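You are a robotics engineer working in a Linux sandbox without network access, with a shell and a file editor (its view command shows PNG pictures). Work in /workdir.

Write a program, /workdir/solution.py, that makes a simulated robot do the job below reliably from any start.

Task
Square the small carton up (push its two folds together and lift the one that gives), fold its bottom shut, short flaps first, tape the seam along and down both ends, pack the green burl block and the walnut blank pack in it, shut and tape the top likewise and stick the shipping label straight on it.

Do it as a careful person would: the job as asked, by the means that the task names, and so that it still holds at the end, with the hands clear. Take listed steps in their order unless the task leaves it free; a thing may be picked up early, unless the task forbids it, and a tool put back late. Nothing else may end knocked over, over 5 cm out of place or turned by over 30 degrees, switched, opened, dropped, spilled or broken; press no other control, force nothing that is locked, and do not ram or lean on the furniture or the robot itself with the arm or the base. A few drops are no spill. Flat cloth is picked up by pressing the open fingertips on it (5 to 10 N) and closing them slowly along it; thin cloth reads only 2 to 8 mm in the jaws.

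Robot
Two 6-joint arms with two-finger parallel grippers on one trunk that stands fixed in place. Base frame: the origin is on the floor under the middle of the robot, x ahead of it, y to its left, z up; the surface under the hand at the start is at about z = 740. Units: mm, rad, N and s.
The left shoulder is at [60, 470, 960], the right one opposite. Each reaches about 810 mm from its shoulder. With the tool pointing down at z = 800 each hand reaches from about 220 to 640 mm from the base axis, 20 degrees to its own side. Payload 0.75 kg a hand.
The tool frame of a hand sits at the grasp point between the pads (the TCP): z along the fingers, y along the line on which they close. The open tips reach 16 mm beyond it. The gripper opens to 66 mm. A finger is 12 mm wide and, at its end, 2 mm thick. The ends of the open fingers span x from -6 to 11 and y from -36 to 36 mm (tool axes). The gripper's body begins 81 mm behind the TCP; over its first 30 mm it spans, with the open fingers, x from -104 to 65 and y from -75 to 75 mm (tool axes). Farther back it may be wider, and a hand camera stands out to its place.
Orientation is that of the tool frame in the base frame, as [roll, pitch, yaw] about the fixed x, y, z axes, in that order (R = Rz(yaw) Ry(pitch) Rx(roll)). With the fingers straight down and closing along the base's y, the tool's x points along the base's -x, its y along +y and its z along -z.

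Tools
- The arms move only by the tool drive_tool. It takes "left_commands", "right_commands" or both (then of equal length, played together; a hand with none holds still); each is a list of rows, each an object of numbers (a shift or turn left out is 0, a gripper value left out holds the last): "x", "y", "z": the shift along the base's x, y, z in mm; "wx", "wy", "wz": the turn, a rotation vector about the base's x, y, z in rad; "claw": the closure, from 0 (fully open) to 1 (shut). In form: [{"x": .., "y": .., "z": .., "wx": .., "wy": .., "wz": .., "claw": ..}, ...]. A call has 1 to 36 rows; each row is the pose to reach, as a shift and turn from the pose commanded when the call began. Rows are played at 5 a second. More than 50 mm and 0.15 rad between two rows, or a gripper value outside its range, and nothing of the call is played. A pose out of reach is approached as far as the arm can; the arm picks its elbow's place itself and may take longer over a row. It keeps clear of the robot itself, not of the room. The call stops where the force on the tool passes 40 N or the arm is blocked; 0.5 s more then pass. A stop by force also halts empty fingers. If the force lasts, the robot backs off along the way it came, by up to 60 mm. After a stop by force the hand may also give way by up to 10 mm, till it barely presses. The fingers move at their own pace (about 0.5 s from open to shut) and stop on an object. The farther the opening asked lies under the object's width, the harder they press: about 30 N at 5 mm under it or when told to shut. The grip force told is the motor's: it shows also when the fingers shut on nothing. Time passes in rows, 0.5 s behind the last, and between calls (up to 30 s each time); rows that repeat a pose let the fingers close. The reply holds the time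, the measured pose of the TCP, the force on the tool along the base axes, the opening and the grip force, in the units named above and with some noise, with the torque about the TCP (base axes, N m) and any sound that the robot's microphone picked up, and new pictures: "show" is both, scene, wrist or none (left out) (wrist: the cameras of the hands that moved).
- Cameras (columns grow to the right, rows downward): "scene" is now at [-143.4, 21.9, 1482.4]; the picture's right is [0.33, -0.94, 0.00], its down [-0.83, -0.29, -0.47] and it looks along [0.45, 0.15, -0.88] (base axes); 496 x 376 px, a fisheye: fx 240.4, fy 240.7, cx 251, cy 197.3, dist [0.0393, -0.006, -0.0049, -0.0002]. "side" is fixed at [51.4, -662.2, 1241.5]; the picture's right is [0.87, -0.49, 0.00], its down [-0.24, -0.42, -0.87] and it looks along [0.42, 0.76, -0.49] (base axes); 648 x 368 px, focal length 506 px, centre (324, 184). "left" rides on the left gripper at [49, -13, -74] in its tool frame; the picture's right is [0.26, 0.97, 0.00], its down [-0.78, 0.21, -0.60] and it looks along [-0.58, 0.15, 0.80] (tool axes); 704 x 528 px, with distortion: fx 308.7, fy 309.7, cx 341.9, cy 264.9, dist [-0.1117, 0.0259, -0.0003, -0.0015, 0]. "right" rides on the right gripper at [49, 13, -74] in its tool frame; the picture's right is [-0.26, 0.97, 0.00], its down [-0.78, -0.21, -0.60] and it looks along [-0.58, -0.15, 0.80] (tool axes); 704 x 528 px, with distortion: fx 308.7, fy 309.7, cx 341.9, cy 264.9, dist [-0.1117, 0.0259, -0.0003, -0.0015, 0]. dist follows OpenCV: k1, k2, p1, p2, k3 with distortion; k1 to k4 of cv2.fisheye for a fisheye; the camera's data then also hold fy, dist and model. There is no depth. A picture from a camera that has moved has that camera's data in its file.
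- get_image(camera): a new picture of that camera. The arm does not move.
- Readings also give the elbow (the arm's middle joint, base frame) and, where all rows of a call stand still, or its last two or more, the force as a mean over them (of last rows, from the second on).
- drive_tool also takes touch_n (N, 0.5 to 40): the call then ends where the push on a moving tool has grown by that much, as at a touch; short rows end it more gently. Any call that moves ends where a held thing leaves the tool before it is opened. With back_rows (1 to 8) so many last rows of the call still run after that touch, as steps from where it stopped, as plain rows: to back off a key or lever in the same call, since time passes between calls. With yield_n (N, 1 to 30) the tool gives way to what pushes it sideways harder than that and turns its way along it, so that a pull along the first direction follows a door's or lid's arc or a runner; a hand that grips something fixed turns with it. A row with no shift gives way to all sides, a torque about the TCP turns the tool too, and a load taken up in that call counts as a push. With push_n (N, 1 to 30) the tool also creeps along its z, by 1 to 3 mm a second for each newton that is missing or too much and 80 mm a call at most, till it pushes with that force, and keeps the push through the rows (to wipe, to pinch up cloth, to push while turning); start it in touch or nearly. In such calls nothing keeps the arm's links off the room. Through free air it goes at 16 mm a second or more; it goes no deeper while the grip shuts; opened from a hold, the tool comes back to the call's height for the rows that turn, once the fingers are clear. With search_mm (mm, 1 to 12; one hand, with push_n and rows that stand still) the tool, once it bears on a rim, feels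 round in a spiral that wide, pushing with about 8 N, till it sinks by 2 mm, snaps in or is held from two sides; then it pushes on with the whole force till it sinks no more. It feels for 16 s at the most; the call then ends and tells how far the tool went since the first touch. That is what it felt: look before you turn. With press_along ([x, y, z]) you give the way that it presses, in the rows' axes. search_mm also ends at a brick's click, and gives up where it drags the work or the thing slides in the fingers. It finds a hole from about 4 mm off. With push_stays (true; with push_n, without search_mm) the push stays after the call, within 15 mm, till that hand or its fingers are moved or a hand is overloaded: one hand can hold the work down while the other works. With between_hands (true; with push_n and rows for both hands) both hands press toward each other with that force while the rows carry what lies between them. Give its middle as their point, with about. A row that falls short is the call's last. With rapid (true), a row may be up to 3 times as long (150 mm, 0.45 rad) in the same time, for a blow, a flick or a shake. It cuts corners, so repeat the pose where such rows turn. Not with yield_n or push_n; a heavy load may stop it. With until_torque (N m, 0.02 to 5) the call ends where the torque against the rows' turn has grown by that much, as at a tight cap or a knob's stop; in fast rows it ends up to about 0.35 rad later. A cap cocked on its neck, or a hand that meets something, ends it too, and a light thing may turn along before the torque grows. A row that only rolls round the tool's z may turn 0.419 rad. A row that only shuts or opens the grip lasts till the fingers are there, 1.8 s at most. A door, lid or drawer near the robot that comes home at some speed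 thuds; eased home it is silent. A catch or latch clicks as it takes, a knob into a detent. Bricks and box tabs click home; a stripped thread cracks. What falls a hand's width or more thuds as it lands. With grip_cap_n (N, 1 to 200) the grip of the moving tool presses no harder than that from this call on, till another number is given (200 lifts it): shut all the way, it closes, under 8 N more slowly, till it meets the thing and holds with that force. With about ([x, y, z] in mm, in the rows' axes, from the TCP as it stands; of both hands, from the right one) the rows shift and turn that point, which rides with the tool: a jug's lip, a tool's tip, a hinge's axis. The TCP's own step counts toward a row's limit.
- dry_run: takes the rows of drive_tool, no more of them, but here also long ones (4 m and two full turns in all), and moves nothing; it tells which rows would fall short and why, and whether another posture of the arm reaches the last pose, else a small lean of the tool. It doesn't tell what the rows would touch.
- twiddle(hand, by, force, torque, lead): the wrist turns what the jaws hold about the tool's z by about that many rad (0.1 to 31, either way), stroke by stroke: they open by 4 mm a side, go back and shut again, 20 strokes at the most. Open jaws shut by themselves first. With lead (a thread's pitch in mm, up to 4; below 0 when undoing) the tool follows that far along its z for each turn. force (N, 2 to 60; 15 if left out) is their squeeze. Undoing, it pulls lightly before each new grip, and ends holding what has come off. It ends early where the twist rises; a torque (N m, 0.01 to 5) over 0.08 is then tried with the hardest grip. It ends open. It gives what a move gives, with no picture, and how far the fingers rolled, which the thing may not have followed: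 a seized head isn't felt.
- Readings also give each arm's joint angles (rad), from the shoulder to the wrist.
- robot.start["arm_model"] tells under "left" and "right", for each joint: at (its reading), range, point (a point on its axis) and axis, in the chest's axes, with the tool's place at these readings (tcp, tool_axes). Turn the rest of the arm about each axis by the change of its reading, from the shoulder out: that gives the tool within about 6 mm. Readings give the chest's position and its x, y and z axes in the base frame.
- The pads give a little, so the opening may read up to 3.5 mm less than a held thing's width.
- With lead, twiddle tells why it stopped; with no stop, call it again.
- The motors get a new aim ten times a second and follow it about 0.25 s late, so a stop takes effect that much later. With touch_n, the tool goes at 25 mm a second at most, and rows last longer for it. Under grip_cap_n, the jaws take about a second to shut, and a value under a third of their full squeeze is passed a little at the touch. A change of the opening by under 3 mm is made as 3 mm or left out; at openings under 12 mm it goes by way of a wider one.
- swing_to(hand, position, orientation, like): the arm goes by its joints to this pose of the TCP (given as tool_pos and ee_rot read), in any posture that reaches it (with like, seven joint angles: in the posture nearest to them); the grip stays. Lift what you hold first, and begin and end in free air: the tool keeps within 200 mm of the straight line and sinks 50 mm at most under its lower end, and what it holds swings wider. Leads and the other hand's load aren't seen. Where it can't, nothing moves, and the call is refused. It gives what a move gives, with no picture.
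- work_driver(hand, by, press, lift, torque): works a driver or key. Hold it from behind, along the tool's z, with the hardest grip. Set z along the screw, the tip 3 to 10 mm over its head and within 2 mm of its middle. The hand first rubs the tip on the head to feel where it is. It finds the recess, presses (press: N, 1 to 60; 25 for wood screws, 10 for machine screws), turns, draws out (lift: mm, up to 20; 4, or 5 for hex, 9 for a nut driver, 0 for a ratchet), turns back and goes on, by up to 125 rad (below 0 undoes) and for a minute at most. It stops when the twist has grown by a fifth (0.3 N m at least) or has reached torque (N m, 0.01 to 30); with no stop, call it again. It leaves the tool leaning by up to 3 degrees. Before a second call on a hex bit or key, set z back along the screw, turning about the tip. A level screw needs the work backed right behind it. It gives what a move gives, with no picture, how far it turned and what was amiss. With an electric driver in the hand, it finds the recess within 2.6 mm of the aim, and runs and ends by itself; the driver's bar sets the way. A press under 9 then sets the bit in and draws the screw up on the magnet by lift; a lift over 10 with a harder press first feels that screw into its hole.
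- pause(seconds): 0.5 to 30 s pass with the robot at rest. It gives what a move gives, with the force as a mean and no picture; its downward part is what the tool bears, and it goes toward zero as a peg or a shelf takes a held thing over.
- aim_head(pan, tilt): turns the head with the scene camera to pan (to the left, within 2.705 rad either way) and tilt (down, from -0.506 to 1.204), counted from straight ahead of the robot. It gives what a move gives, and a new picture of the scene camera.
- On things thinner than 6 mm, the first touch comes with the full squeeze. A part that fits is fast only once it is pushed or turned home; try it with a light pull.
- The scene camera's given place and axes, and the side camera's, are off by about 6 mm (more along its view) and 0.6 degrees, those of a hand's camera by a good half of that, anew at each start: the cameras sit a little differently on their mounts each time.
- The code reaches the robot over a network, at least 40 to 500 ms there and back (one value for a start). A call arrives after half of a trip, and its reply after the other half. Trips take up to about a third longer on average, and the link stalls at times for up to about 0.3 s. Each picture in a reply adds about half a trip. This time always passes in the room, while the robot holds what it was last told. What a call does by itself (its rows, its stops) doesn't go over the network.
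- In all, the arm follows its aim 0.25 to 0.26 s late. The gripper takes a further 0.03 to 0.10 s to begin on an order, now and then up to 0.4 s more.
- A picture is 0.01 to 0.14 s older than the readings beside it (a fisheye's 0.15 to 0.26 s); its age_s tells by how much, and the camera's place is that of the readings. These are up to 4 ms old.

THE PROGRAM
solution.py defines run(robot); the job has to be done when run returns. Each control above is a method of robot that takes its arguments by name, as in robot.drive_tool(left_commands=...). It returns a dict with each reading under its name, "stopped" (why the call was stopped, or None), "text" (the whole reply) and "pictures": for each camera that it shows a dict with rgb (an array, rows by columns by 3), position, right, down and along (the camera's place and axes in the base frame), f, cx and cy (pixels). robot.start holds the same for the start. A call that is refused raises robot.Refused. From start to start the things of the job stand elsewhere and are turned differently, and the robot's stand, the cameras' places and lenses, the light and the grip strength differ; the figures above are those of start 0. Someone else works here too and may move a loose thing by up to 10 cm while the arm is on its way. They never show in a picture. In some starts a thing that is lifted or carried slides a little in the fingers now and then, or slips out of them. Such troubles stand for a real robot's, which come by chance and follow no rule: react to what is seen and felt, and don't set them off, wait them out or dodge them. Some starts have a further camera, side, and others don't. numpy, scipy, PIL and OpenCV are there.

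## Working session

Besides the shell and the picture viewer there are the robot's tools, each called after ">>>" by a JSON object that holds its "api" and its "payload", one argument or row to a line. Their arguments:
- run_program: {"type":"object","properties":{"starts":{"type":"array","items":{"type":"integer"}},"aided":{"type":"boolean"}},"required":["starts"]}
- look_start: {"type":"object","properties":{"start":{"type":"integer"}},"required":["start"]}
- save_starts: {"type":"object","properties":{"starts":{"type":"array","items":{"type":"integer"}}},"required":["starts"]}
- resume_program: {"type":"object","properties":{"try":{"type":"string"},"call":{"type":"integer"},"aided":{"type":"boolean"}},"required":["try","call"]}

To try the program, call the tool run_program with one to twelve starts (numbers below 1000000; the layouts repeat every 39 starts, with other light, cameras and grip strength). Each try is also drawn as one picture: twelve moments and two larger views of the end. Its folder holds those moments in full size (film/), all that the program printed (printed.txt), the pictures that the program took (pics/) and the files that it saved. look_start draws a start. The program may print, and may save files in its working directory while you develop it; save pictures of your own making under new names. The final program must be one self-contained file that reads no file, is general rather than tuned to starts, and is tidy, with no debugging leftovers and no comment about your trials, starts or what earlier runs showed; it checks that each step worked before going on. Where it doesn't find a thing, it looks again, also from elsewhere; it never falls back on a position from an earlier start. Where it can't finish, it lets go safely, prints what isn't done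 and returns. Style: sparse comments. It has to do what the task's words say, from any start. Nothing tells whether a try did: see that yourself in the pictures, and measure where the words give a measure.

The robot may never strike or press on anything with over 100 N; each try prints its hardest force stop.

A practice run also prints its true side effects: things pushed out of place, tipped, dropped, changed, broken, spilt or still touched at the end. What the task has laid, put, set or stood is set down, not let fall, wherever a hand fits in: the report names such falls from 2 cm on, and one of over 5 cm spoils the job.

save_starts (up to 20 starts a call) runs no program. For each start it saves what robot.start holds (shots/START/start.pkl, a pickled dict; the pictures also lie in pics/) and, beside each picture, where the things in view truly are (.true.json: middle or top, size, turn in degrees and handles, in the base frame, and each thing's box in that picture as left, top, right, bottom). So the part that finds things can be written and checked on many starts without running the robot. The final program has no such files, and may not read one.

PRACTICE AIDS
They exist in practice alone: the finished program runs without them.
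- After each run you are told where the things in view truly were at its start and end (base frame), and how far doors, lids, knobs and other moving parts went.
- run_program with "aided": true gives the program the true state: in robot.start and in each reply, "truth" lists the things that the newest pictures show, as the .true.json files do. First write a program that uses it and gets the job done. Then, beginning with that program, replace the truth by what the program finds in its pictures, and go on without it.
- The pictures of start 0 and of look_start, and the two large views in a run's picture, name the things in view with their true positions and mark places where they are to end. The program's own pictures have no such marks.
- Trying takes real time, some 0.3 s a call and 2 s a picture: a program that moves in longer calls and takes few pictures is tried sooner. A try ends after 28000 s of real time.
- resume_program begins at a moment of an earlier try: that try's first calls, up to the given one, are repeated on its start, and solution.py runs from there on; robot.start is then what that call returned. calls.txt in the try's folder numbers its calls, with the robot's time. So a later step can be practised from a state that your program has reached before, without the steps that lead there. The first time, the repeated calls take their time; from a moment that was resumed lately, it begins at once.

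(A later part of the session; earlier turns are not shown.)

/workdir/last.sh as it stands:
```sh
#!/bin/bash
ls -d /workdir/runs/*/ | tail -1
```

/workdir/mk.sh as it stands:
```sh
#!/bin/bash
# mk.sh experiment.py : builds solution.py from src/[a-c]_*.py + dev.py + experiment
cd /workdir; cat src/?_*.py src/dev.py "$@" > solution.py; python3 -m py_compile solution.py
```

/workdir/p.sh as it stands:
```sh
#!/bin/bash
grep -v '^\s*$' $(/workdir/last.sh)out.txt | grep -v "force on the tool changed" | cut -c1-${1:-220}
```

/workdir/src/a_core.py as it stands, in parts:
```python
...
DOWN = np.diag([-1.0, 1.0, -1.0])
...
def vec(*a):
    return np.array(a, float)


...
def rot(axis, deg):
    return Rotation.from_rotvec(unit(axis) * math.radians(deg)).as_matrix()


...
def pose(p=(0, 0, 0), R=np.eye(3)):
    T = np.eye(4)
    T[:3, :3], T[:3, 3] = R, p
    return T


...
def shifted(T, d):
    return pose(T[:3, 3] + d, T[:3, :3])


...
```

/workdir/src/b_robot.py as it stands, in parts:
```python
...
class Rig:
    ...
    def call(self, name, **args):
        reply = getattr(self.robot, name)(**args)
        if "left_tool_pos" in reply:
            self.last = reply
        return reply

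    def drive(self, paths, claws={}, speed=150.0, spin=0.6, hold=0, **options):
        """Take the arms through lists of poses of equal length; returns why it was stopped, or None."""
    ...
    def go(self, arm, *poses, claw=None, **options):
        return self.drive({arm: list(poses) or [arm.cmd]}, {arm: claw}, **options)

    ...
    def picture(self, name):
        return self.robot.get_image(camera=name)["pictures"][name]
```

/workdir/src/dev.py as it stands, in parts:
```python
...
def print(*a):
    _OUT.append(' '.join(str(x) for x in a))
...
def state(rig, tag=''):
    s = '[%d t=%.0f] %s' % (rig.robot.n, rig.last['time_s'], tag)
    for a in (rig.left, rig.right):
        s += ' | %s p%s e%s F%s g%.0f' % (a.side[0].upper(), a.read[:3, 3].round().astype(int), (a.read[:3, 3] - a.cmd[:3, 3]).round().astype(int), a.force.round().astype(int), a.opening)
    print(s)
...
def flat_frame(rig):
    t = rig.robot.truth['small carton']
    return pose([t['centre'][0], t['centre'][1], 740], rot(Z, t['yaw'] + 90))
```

```bash
cd /workdir; ./p.sh
```

```text
/workdir/runs/015_start32 True
[9 t=15] liftR | L p[415  97 755] e[ 8 20 -5] F[-4 13  4] g2 | R p[ 448 -294  789] e[  8 -31 -11] F[  1 -11  -2] g15
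       carton[424, -21, 750] y-84 t4; gun[506, -391, 769] y30 t0; label[584, 305, 815] y-118 t0; lw=2.0
[11 t=17] a25 | L p[415  98 754] e[ 9  6 -2] F[4 2 3] g3 | R p[ 446 -291  809] e[  3 -22 -11] F[ 0 -8 -2] g16
       carton[423, -20, 756] y-84 t7; lw=2.1
[16 t=23] a85 | L p[414 101 754] e[ 9  9 -2] F[0 6 2] g3 | R p[ 447 -181  903] e[ 16 -27  -2] F[ -3 -12   3] g16
       Kw=101.1 carton[430, -24, 742] y-81 t0; fbf=0.5 lw=78.9
[18 t=26] off | L p[414 101 754] e[ 9  8 -2] F[1 3 4] g4 | R p[ 436 -223  948] e[ 5  1 -7] F[ 4  2 -1] g17
       Kw=137.6 carton[408, -26, 774] y-80 t17; fbf=0.5 ftf=0.1 lw=42.4
[20 t=32] later | L p[414 101 754] e[ 9  8 -2] F[1 2 3] g4 | R p[ 436 -223  948] e[ 5  1 -7] F[3 2 0] g17
       Kw=137.6 carton[408, -26, 774] y-80 t17; fbf=0.5 ftf=0.1 lw=42.4
[22 t=53] later | L p[407  94 754] e[ 1  1 -2] F[2 0 0] g4 | R p[ 436 -223  948] e[ 5  1 -7] F[2 2 0] g17
       Kw=137.7 carton[405, -26, 774] y-79 t17; fbf=0.5 ftf=0.1 lw=42.3
[25 t=59] to 100 | L p[412 103 754] e[ 6 11 -2] F[-5 12  7] g2 | R p[ 468 -175  903] e[ 43 -48  23] F[ -6 -25  25] g0
       Kw=104.4 carton[430, -19, 742] y-73 t0; fbf=0.6 ftf=0.1 lw=75.6
[27 t=62] off | L p[412 103 754] e[ 6 11 -2] F[-3  6  6] g3 | R p[ 462 -271  816] e[ 12 -10   6] F[ 3 -4  3] g0
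       Kw=157.9 carton[420, -16, 742] y-80 t0; fbf=1.0 ftf=0.1 lw=22.2
[29 t=73] later | L p[412 103 754] e[ 6 11 -2] F[-2  8  5] g3 | R p[ 462 -272  816] e[ 11 -11   5] F[ 2 -5  2] g0
       Kw=158.0 carton[420, -16, 742] y-80 t0; fbf=1.0 ftf=0.1 lw=22.0
  [31] STOPPED stopped in row 23 (right hand): the arm was blocked; the commanded pose is now the measured one
[32 t=80] to 115 | L p[413 106 754] e[ 7 14 -2] F[-2  2  6] g3 | R p[ 496 -170  902] e[0 0 0] F[3 0 1] g0
       Kw=106.5 carton[444, -13, 743] y-68 t0; fbf=0.7 ftf=0.1 gun[517, -390, 769] y29 t0; lw=73.5
  [33] STOPPED stopped in row 8 (right hand): the arm was blocked; the commanded pose is now the measured one
[34 t=83] off | L p[416 112 754] e[10 20 -2] F[-2  3  5] g3 | R p[ 496 -163  902] e[0 0 0] F[ 4 -1  1] g0
       Kw=106.5 carton[448, -6, 742] y-69 t0; fbf=0.7 ftf=0.1 lw=73.5
[36 t=94] later | L p[416 113 754] e[10 20 -2] F[-3  1  6] g3 | R p[ 497 -165  901] e[ 1 -2  0] F[ 4 -1  1] g0
       Kw=106.7 carton[448, -6, 742] y-69 t0; fbf=0.7 ftf=0.1 lw=73.3
  [38] STOPPED stopped in row 12 (right hand): the arm was blocked; the commanded pose is now the measured one
[39 t=99] to 130 | L p[417 116 754] e[11 24 -2] F[-2  2  7] g3 | R p[ 533 -152  901] e[0 0 0] F[5 0 0] g0
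       Kw=108.0 carton[462, 1, 742] y-62 t0; fbf=0.7 ftf=0.1 lw=72.0
  [40] STOPPED stopped in row 8 (right hand): the arm was blocked; the commanded pose is now the measured one
[41 t=102] off | L p[417 119 754] e[11 26 -2] F[-2  4  6] g3 | R p[ 543 -147  901] e[0 0 0] F[4 0 2] g0
       Kw=109.3 carton[466, 5, 742] y-60 t0; fbf=0.7 ftf=0.1 lw=70.8
[43 t=113] later | L p[417 119 754] e[11 26 -2] F[-2  1  6] g3 | R p[ 543 -150  900] e[ 1 -3 -1] F[3 0 1] g0
       Kw=109.3 carton[466, 5, 742] y-60 t0; fbf=0.7 ftf=0.1 lw=70.8
  [45] STOPPED stopped in row 13 (right hand): the arm was blocked; the commanded pose is now the measured one
[46 t=118] to 145 | L p[417 119 754] e[11 26 -2] F[-2  3  7] g3 | R p[ 564 -137  900] e[0 0 0] F[4 0 0] g0
       Kw=109.0 carton[474, 9, 742] y-56 t0; fbf=0.7 ftf=0.1 lw=71.0
  [47] STOPPED stopped in row 9 (right hand): the arm was blocked; the commanded pose is now the measured one
[48 t=121] off | L p[416 122 754] e[11 30 -2] F[-3  4  6] g3 | R p[ 572 -132  900] e[0 0 0] F[7 0 1] g0
       Kw=110.9 carton[477, 14, 742] y-53 t0; fbf=0.7 ftf=0.1 lw=69.1
[50 t=132] later | L p[416 122 754] e[11 30 -2] F[-2  4  5] g3 | R p[ 574 -136  898] e[ 1 -4 -2] F[3 0 1] g0
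       Kw=110.9 carton[477, 14, 742] y-54 t0; fbf=0.7 ftf=0.1 lw=69.1
```

```bash
cd /workdir
cat > ex/e9.py <<'E'
def lw(rig):
    rig.picture('scene'); t = rig.robot.truth
    return '%.1f/t%d' % (t['small carton left wall']['now'], t['small carton']['tilt'])
def experiment(rig):
    L, R = rig.left, rig.right
    rig.call('aim_head', pan=-0.1, tilt=0.95)
    for tl, tr, gap_ in [(25, 8, 30), (25, 0, 30), (25, 14, 30), (21, 11, 30)]:
        rig.picture('scene')
        C = flat_frame(rig)
        RL = rot(X, -tl) @ rot(Z, -90) @ DOWN
        RR = rot(X, tr) @ rot(Z, 90) @ DOWN
        o = vec(0, 0, 16)
        def lp(y, z): return C @ pose(vec(0, y, z) - RL @ o, RL)
        def rp(y, z): return C @ pose(vec(0, y, z) - RR @ o, RR)
        rig.drive({L: [lp(122, 80)], R: [rp(-278, 80)]}, {L: 1 - gap_ / 66, R: 1 - gap_ / 66})
        rig.drive({L: [lp(122, 14)], R: [rp(-278, 14)]}, speed=80)
        rig.go(L, shifted(L.cmd, [0, 0, -25]), touch_n=4)
        rig.go(R, shifted(R.cmd, [0, 0, -25]), touch_n=4)
        ey, ex = C[:3, 1], C[:3, 0]
        L0, R0 = L.cmd, R.cmd
        print('== ', tl, tr, C[:2, 3], L0[2, 3], R0[2, 3])
        def both(k, up):
            return {L: [shifted(L0, -ey * (10 + 22 * k) - ex * 6 * k + Z * 4 * k)], R: [shifted(R0, ey * (14 + 33 * k) - ex * 8 * k + Z * (up + 8 * k))]}
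        rig.drive(both(0, 0), speed=40)
        rig.drive(both(0.5, 0), speed=40)
        for k, up in [(0.5, 20), (0.75, 20), (1, 20), (1.2, 20), (1.2, 45)]:
            if rig.drive(both(k, up), speed=30): break
            state(rig, '%s %s %s' % (k, up, lw(rig)))
            if rig.robot.truth['small carton left wall']['now'] > 4: break
        rig.drive(both(0, 20), speed=60); print('   relaxed', lw(rig))
        rig.drive(both(-0.4, 0), speed=60); print('   off', lw(rig))
        rig.drive({L: [shifted(L.cmd, ey * 5 + Z * 60)], R: [shifted(R.cmd, -ey * 10 + Z * 60)]}, speed=80)
E
./mk.sh ex/e9.py
```

```text
(no output)
```

>>> {"api": "run_program", "payload": {
  "starts": [32],
  "aided": true
}}

```text
start 32: the program ran to its end; ended at 98 s after 89 calls; force stops 0; side effects: none; picture: runs/016_start32/film.png
truly, at the start (base frame, mm): small carton middle [417.0, -20.0, 742.0], turned -84.0 degrees; green burl block middle [390.0, 190.0, 757.0], turned -5.0 degrees; small carton inside top [373.0, -24.0, 818.0], turned -84.0 degrees; walnut blank pack middle [404.0, 340.0, 751.0], turned 96.0 degrees; shipping label middle [584.0, 305.0, 815.0], turned -118.0 degrees; small carton front bottom flap middle [329.0, -29.0, 742.0], turned to 0.0 degrees (shut 90.0, open 0.0); small carton left bottom flap middle [329.0, 6.0, 748.0], turned to 0.0 degrees (shut 90.0, open 0.0); small carton back bottom flap middle [345.0, -178.0, 751.0], turned to 0.0 degrees (shut 90.0, open 0.0); small carton left wall middle [413.0, 15.0, 748.0], turned to 2.0 degrees (shut 90.0, open 0.0); maple pen blank middle [397.0, 465.0, 785.0], turned -90.0 degrees; small carton back wall middle [433.0, -169.0, 751.0], turned to 178.0 degrees (shut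 90.0, open 0.0); maple pen blank middle [397.0, 510.0, 785.0], turned -90.0 degrees; label feeder middle [607.0, 292.0, 777.0], turned -118.0 degrees; blue sealing ring middle [331.0, 481.0, 767.0], turned -90.0 degrees; small carton left top flap middle [498.0, 24.0, 748.0], turned to 0.0 degrees (shut 90.0, open 0.0); small carton front top flap middle [505.0, -10.0, 742.0], turned to 0.0 degrees (shut 90.0, open 0.0)
truly, at the end (base frame, mm): small carton middle [420.0, 58.0, 742.0], turned -89.0 degrees; green burl block middle [391.0, 191.0, 757.0], turned 0.0 degrees; small carton inside top [375.0, 57.0, 818.0], turned -89.0 degrees; walnut blank pack middle [404.0, 340.0, 751.0], turned 96.0 degrees; shipping label middle [584.0, 305.0, 815.0], turned -118.0 degrees; small carton left wall middle [419.0, 93.0, 748.0], turned to 2.0 degrees (shut 90.0, open 0.0); small carton right wall middle [422.0, -127.0, 744.0], turned to 2.0 degrees (shut 90.0, open 0.0); small carton left top flap middle [504.0, 94.0, 748.0], turned to 0.0 degrees (shut 90.0, open 0.0); small carton left bottom flap middle [334.0, 92.0, 748.0], turned to 0.1 degrees (shut 90.0, open 0.0); small carton right top flap middle [507.0, -126.0, 744.0], turned to 0.2 degrees (shut 90.0, open 0.0); small carton back wall middle [421.0, -92.0, 751.0], turned to 178.0 degrees (shut 90.0, open 0.0); small carton right bottom flap middle [337.0, -128.0, 744.0], turned to -0.1 degrees (shut 90.0, open 0.0); red tape gun middle [506.0, -391.0, 769.0], turned 30.0 degrees; small carton front top flap middle [508.0, 59.0, 742.0], turned to 0.2 degrees (shut 90.0, open 0.0); small carton front bottom flap middle [331.0, 57.0, 742.0], turned to 0.0 degrees (shut 90.0, open 0.0); small carton back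 top flap middle [510.0, -91.0, 751.0], turned to 0.2 degrees (shut 90.0, open 0.0)
truly, parts that move: small carton front bottom flap turns from 90 (shut) to 0 (open) degrees: 0 at the start, 0 to 0 on the way, 0 at the end; small carton left bottom flap turns from 90 (shut) to 0 (open) degrees: 0 at the start, 0 to 0.1 on the way, 0.1 at the end; small carton back bottom flap turns from 90 (shut) to 0 (open) degrees: 0 at the start, 0 to 0.2 on the way, 0.2 at the end; small carton left wall turns from 90 (shut) to 0 (open) degrees: 2 at the start, 2 to 2 on the way, 2 at the end; small carton back wall turns from 90 (shut) to 0 (open) degrees: 178 at the start, 178 to 178 on the way, 178 at the end; small carton left top flap turns from 90 (shut) to 0 (open) degrees: 0 at the start, 0 to 0 on the way, 0 at the end; small carton front top flap turns from 90 (shut) to 0 (open) degrees: 0 at the start, 0 to 0.2 on the way, 0.2 at the end; small carton back top flap turns from 90 (shut) to 0 (open) degrees: 0 at the start, 0 to 0.2 on the way, 0.2 at the end
```

```bash
cd /workdir; ./p.sh
```

```text
==  25 8 [417. -20.] 756.3 757.4
[10 t=15] 0.5 20 2.0/t2 | L p[408  97 761] e[5 8 3] F[-1  5  3] g30 | R p[ 435 -281  771] e[ -4 -12 -10] F[-1 -3 -2] g30
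[12 t=17] 0.75 20 2.0/t2 | L p[410  94 762] e[ 7 11  3] F[-3  7  4] g30 | R p[ 434 -280  773] e[ -2 -20 -10] F[-1 -6 -1] g30
[14 t=18] 1 20 2.0/t2 | L p[411  94 762] e[ 9 16  2] F[-6 14 11] g30 | R p[ 434 -281  774] e[  1 -28 -11] F[  1 -10  -2] g30
[16 t=20] 1.2 20 2.0/t3 | L p[412  94 762] e[12 20  1] F[-8 16 11] g30 | R p[ 435 -282  775] e[  4 -35 -12] F[  1 -13  -2] g30
[18 t=22] 1.2 45 2.0/t6 | L p[413  94 762] e[12 20  1] F[-4 17 11] g30 | R p[ 435 -279  800] e[  4 -33 -12] F[  0 -11   0] g30
   relaxed 2.0/t0
   off 2.0/t0
==  25 0 [424. -14.] 756.0 756.6
[32 t=39] 0.5 20 2.0/t2 | L p[419  99 761] e[7 9 3] F[-3  9  7] g30 | R p[ 443 -280  770] e[ -1 -18 -11] F[ 0 -5 -3] g30
[34 t=41] 0.75 20 2.0/t2 | L p[420  99 761] e[ 9 14  2] F[-4 10  7] g30 | R p[ 443 -280  770] e[  1 -27 -12] F[ -1 -10  -2] g30
[36 t=42] 1 20 2.0/t2 | L p[423  96 763] e[13 17  3] F[-5 10  7] g30 | R p[ 443 -279  772] e[  4 -34 -12] F[  0 -13  -1] g30
[38 t=44] 1.2 20 2.0/t0 | L p[414  79 765] e[5 4 4] F[-2  1  3] g30 | R p[ 434 -247  777] e[ -3  -8 -10] F[ 0 -1 -1] g30
[40 t=46] 1.2 45 2.0/t0 | L p[414  78 764] e[4 4 4] F[-1  1  2] g30 | R p[ 433 -244  802] e[ -4  -5 -10] F[ 0  0 -1] g30
   relaxed 2.0/t0
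   off 2.0/t0
==  25 14 [418.  34.] 781.5 758.2
[54 t=62] 0.5 20 2.0/t0 | L p[415 136 786] e[1 3 2] F[-2  2  1] g30 | R p[ 427 -223  774] e[-4 -5 -9] F[ 1  0 -1] g30
[56 t=64] 0.75 20 2.0/t0 | L p[413 131 786] e[1 3 2] F[-2  1  1] g30 | R p[ 425 -216  775] e[-4 -6 -9] F[ 0  0 -1] g30
[58 t=65] 1 20 2.0/t0 | L p[413 126 788] e[2 4 2] F[-2  2  1] g30 | R p[ 424 -207  778] e[-3 -5 -8] F[ 0 -1 -2] g30
[60 t=67] 1.2 20 2.0/t0 | L p[411 121 788] e[1 3 1] F[-2  2  0] g30 | R p[ 421 -201  779] e[-3 -5 -8] F[ 0  0 -2] g30
[62 t=69] 1.2 45 2.0/t0 | L p[411 121 788] e[1 3 1] F[-2  2  1] g30 | R p[ 421 -200  803] e[-3 -5 -9] F[-1  0 -1] g30
   relaxed 2.0/t0
   off 2.0/t0
==  21 11 [419.  46.] 790.5 757.8
[76 t=86] 0.5 20 2.0/t0 | L p[419 143 795] e[1 2 2] F[-2  1  1] g30 | R p[ 424 -210  772] e[ -5  -6 -10] F[-1 -1 -1] g30
[78 t=87] 0.75 20 2.0/t0 | L p[417 138 795] e[1 3 1] F[-1  2  1] g30 | R p[ 423 -202  775] e[-4 -6 -8] F[-1 -1 -1] g30
[80 t=89] 1 20 2.0/t0 | L p[415 133 796] e[0 4 1] F[-2  2  0] g30 | R p[ 421 -194  778] e[-4 -6 -8] F[-1 -1 -1] g30
[82 t=90] 1.2 20 2.0/t0 | L p[415 128 797] e[1 3 2] F[-2  1  0] g30 | R p[ 419 -187  780] e[-4 -5 -7] F[-1  0  0] g30
[84 t=92] 1.2 45 2.0/t0 | L p[415 128 797] e[1 3 2] F[-2  2  1] g30 | R p[ 419 -187  802] e[ -4  -5 -11] F[ 0  0 -2] g30
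   relaxed 2.0/t0
   off 2.0/t0
```

```bash
cd /workdir && ls . src ex v && cat src/a_core.py
```

```text
.:
__pycache__
ex
last.sh
mk.sh
mont.py
p.sh
pics
runs
shots
solution.py
src
start0
tab.py
v

ex:
e1.py
e2.py
e3.py
e4.py
e5.py
e6.py
e7.py
e8.py
e9.py
erect0.py

src:
a_core.py
b_robot.py
dev.py

v:
a.png
b.png
m_left_0.png
m_left_12.png
m_left_24.png
m_left_36.png
m_right_0.png
m_right_12.png
m_right_24.png
m_right_36.png
m_scene_0.png
m_scene_12.png
m_scene_24.png
m_scene_36.png
m_side_0.png
m_side_12.png
m_side_24.png
m_side_36.png
import math

import cv2
import numpy as np
from scipy import ndimage
from scipy.optimize import least_squares
from scipy.spatial.transform import Rotation

X, Y, Z = np.eye(3)
DOWN = np.diag([-1.0, 1.0, -1.0])


class Failed(Exception):
    pass


def vec(*a):
    return np.array(a, float)


def unit(v):
    return np.asarray(v, float) / np.linalg.norm(v)


def rot(axis, deg):
    return Rotation.from_rotvec(unit(axis) * math.radians(deg)).as_matrix()


def rotvec(R):
    return Rotation.from_matrix(R).as_rotvec()


def from_rotvec(w):
    return Rotation.from_rotvec(w).as_matrix()


def pose(p=(0, 0, 0), R=np.eye(3)):
    T = np.eye(4)
    T[:3, :3], T[:3, 3] = R, p
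    return T


def inv(T):
    return pose(-T[:3, :3].T @ T[:3, 3], T[:3, :3].T)


def apply(T, p):
    return np.asarray(p, float) @ T[:3, :3].T + T[:3, 3]


def shifted(T, d):
    return pose(T[:3, 3] + d, T[:3, :3])


def blend(A, B, s):
    w = rotvec(B[:3, :3] @ A[:3, :3].T)
    return pose(A[:3, 3] + s * (B[:3, 3] - A[:3, 3]), from_rotvec(s * w) @ A[:3, :3])


def gap(A, B):
    return np.linalg.norm(B[:3, 3] - A[:3, 3]), np.linalg.norm(rotvec(B[:3, :3] @ A[:3, :3].T))


def aim(z, x):
    """Tool axes with the fingers along z and the camera's side as near to x as can be."""
    z = unit(z)
    y = unit(np.cross(z, x))
    return np.column_stack([np.cross(y, z), y, z])


def ry(a):
    c, s = math.cos(a), math.sin(a)
    return np.array([[c, 0, s], [0, 1, 0], [-s, 0, c]])


def rz(a):
    c, s = math.cos(a), math.sin(a)
    return np.array([[c, -s, 0], [s, c, 0], [0, 0, 1]])


UPPER, CRANK, FORE, HAND = 305.9, 0.196, 300.0, 199.8
Q_LOW = vec(-3.05, -1.81, 0.035, -3.05, -1.83, -3.05)
Q_HIGH = vec(3.05, 1.22, 3.10, 3.05, 2.19, 3.05)
SIGN = {"left": -1, "right": 1}


def shoulder(side):
    return vec(60, -470 * SIGN[side], 960)


def forward(side, q, joints=False):
    s = SIGN[side]
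    R = rz(s * q[0])
    elbow = shoulder(side) + R @ ry(q[1] + CRANK) @ Z * UPPER
    R = R @ ry(q[1] + q[2])
    wrist = elbow + R[:, 2] * FORE
    R = R @ rz(s * q[3]) @ ry(q[4]) @ rz(s * q[5])
    T = pose(wrist + R[:, 2] * HAND, R)
    return (T, elbow, wrist) if joints else T


def inverse(side, T):
    """The joint sets, elbow up, that put the tool at T, whatever the joints' ranges."""
    s = SIGN[side]
    w = T[:3, 3] - T[:3, 2] * HAND - shoulder(side)
    c = (w @ w - UPPER ** 2 - FORE ** 2) / (2 * UPPER * FORE)
    if abs(c) >= 1:
        return []
    bend = math.acos(c)
    waist = math.atan2(w[1], w[0])
    q1 = math.atan2(math.hypot(w[0], w[1]), w[2]) - math.atan2(FORE * math.sin(bend), UPPER + FORE * c) - CRANK
    q2 = bend + CRANK
    M = (rz(waist) @ ry(q1 + q2)).T @ T[:3, :3]
    out = []
    for k in (1, -1):
        q3 = math.atan2(k * M[1, 2], k * M[0, 2])
        q5 = math.atan2(k * M[2, 1], -k * M[2, 0])
        out.append(vec(s * waist, q1, q2, s * q3, k * math.acos(np.clip(M[2, 2], -1, 1)), s * q5))
    return out


def nearest(side, T, q):
    """The joints that follow on from q when the tool goes to T."""
    sets = inverse(side, T)
    for p in sets:
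        p[[3, 5]] = q[[3, 5]] + (p[[3, 5]] - q[[3, 5]] + math.pi) % (2 * math.pi) - math.pi
    return min(sets, key=lambda p: np.abs(p - q).sum()) if sets else None


def margin(q):
    return min((q - Q_LOW).min(), (Q_HIGH - q).min(), q[2] - CRANK - 0.15)


class Camera:
    def __init__(self, picture, T=None):
        self.rgb = picture["rgb"]
        self.T = pose(picture["position"], np.column_stack([picture[k] for k in ("right", "down", "along")]))
        u, _, vt = np.linalg.svd(self.T[:3, :3])
        self.T[:3, :3] = u @ vt
        if T is not None:
            self.T = T
        self.K = np.array([[picture["f"], 0, picture["cx"]], [0, picture.get("fy", picture["f"]), picture["cy"]], [0, 0, 1.0]])
        self.fisheye = picture.get("model") == "fisheye"
        self.dist = np.array(picture.get("dist", np.zeros(5)), float)

    def pixels(self, p):
        """Pixels of points given in the camera's own frame."""
        z = np.maximum(p[..., 2], 1e-3)
        x, y = p[..., 0] / z, p[..., 1] / z
        r2 = x * x + y * y
        d = self.dist
        if self.fisheye:
            r = np.sqrt(r2) + 1e-9
            t = np.arctan(r)
            k = t * (1 + d[0] * t ** 2 + d[1] * t ** 4 + d[2] * t ** 6 + d[3] * t ** 8) / r
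            u, v = x * k, y * k
        else:
            m = np.minimum(r2, 3.0)
            k = 1 + d[0] * m + d[1] * m ** 2 + d[4] * m ** 3
            u = x * k + 2 * d[2] * x * y + d[3] * (m + 2 * np.minimum(x * x, 3))
            v = y * k + d[2] * (m + 2 * np.minimum(y * y, 3)) + 2 * d[3] * x * y
        return np.stack([self.K[0, 0] * u + self.K[0, 2], self.K[1, 1] * v + self.K[1, 2]], -1)

    def project(self, p):
        return self.pixels(apply(inv(self.T), p))

    def rays(self, px):
        px = np.asarray(px, float).reshape(-1, 1, 2)
        if self.fisheye:
            n = cv2.fisheye.undistortPoints(px, self.K, self.dist)
        else:
            n = cv2.undistortPointsIter(px, self.K, self.dist, None, None, (cv2.TERM_CRITERIA_COUNT, 20, 0))
        d = np.column_stack([n.reshape(-1, 2), np.ones(len(px))]) @ self.T[:3, :3].T
        return d / np.linalg.norm(d, axis=1, keepdims=True)

    def on_plane(self, px, point, normal=Z):
        d, o = self.rays(px), self.T[:3, 3]
        return o + d * (((point - o) @ normal) / (d @ normal))[:, None]
```

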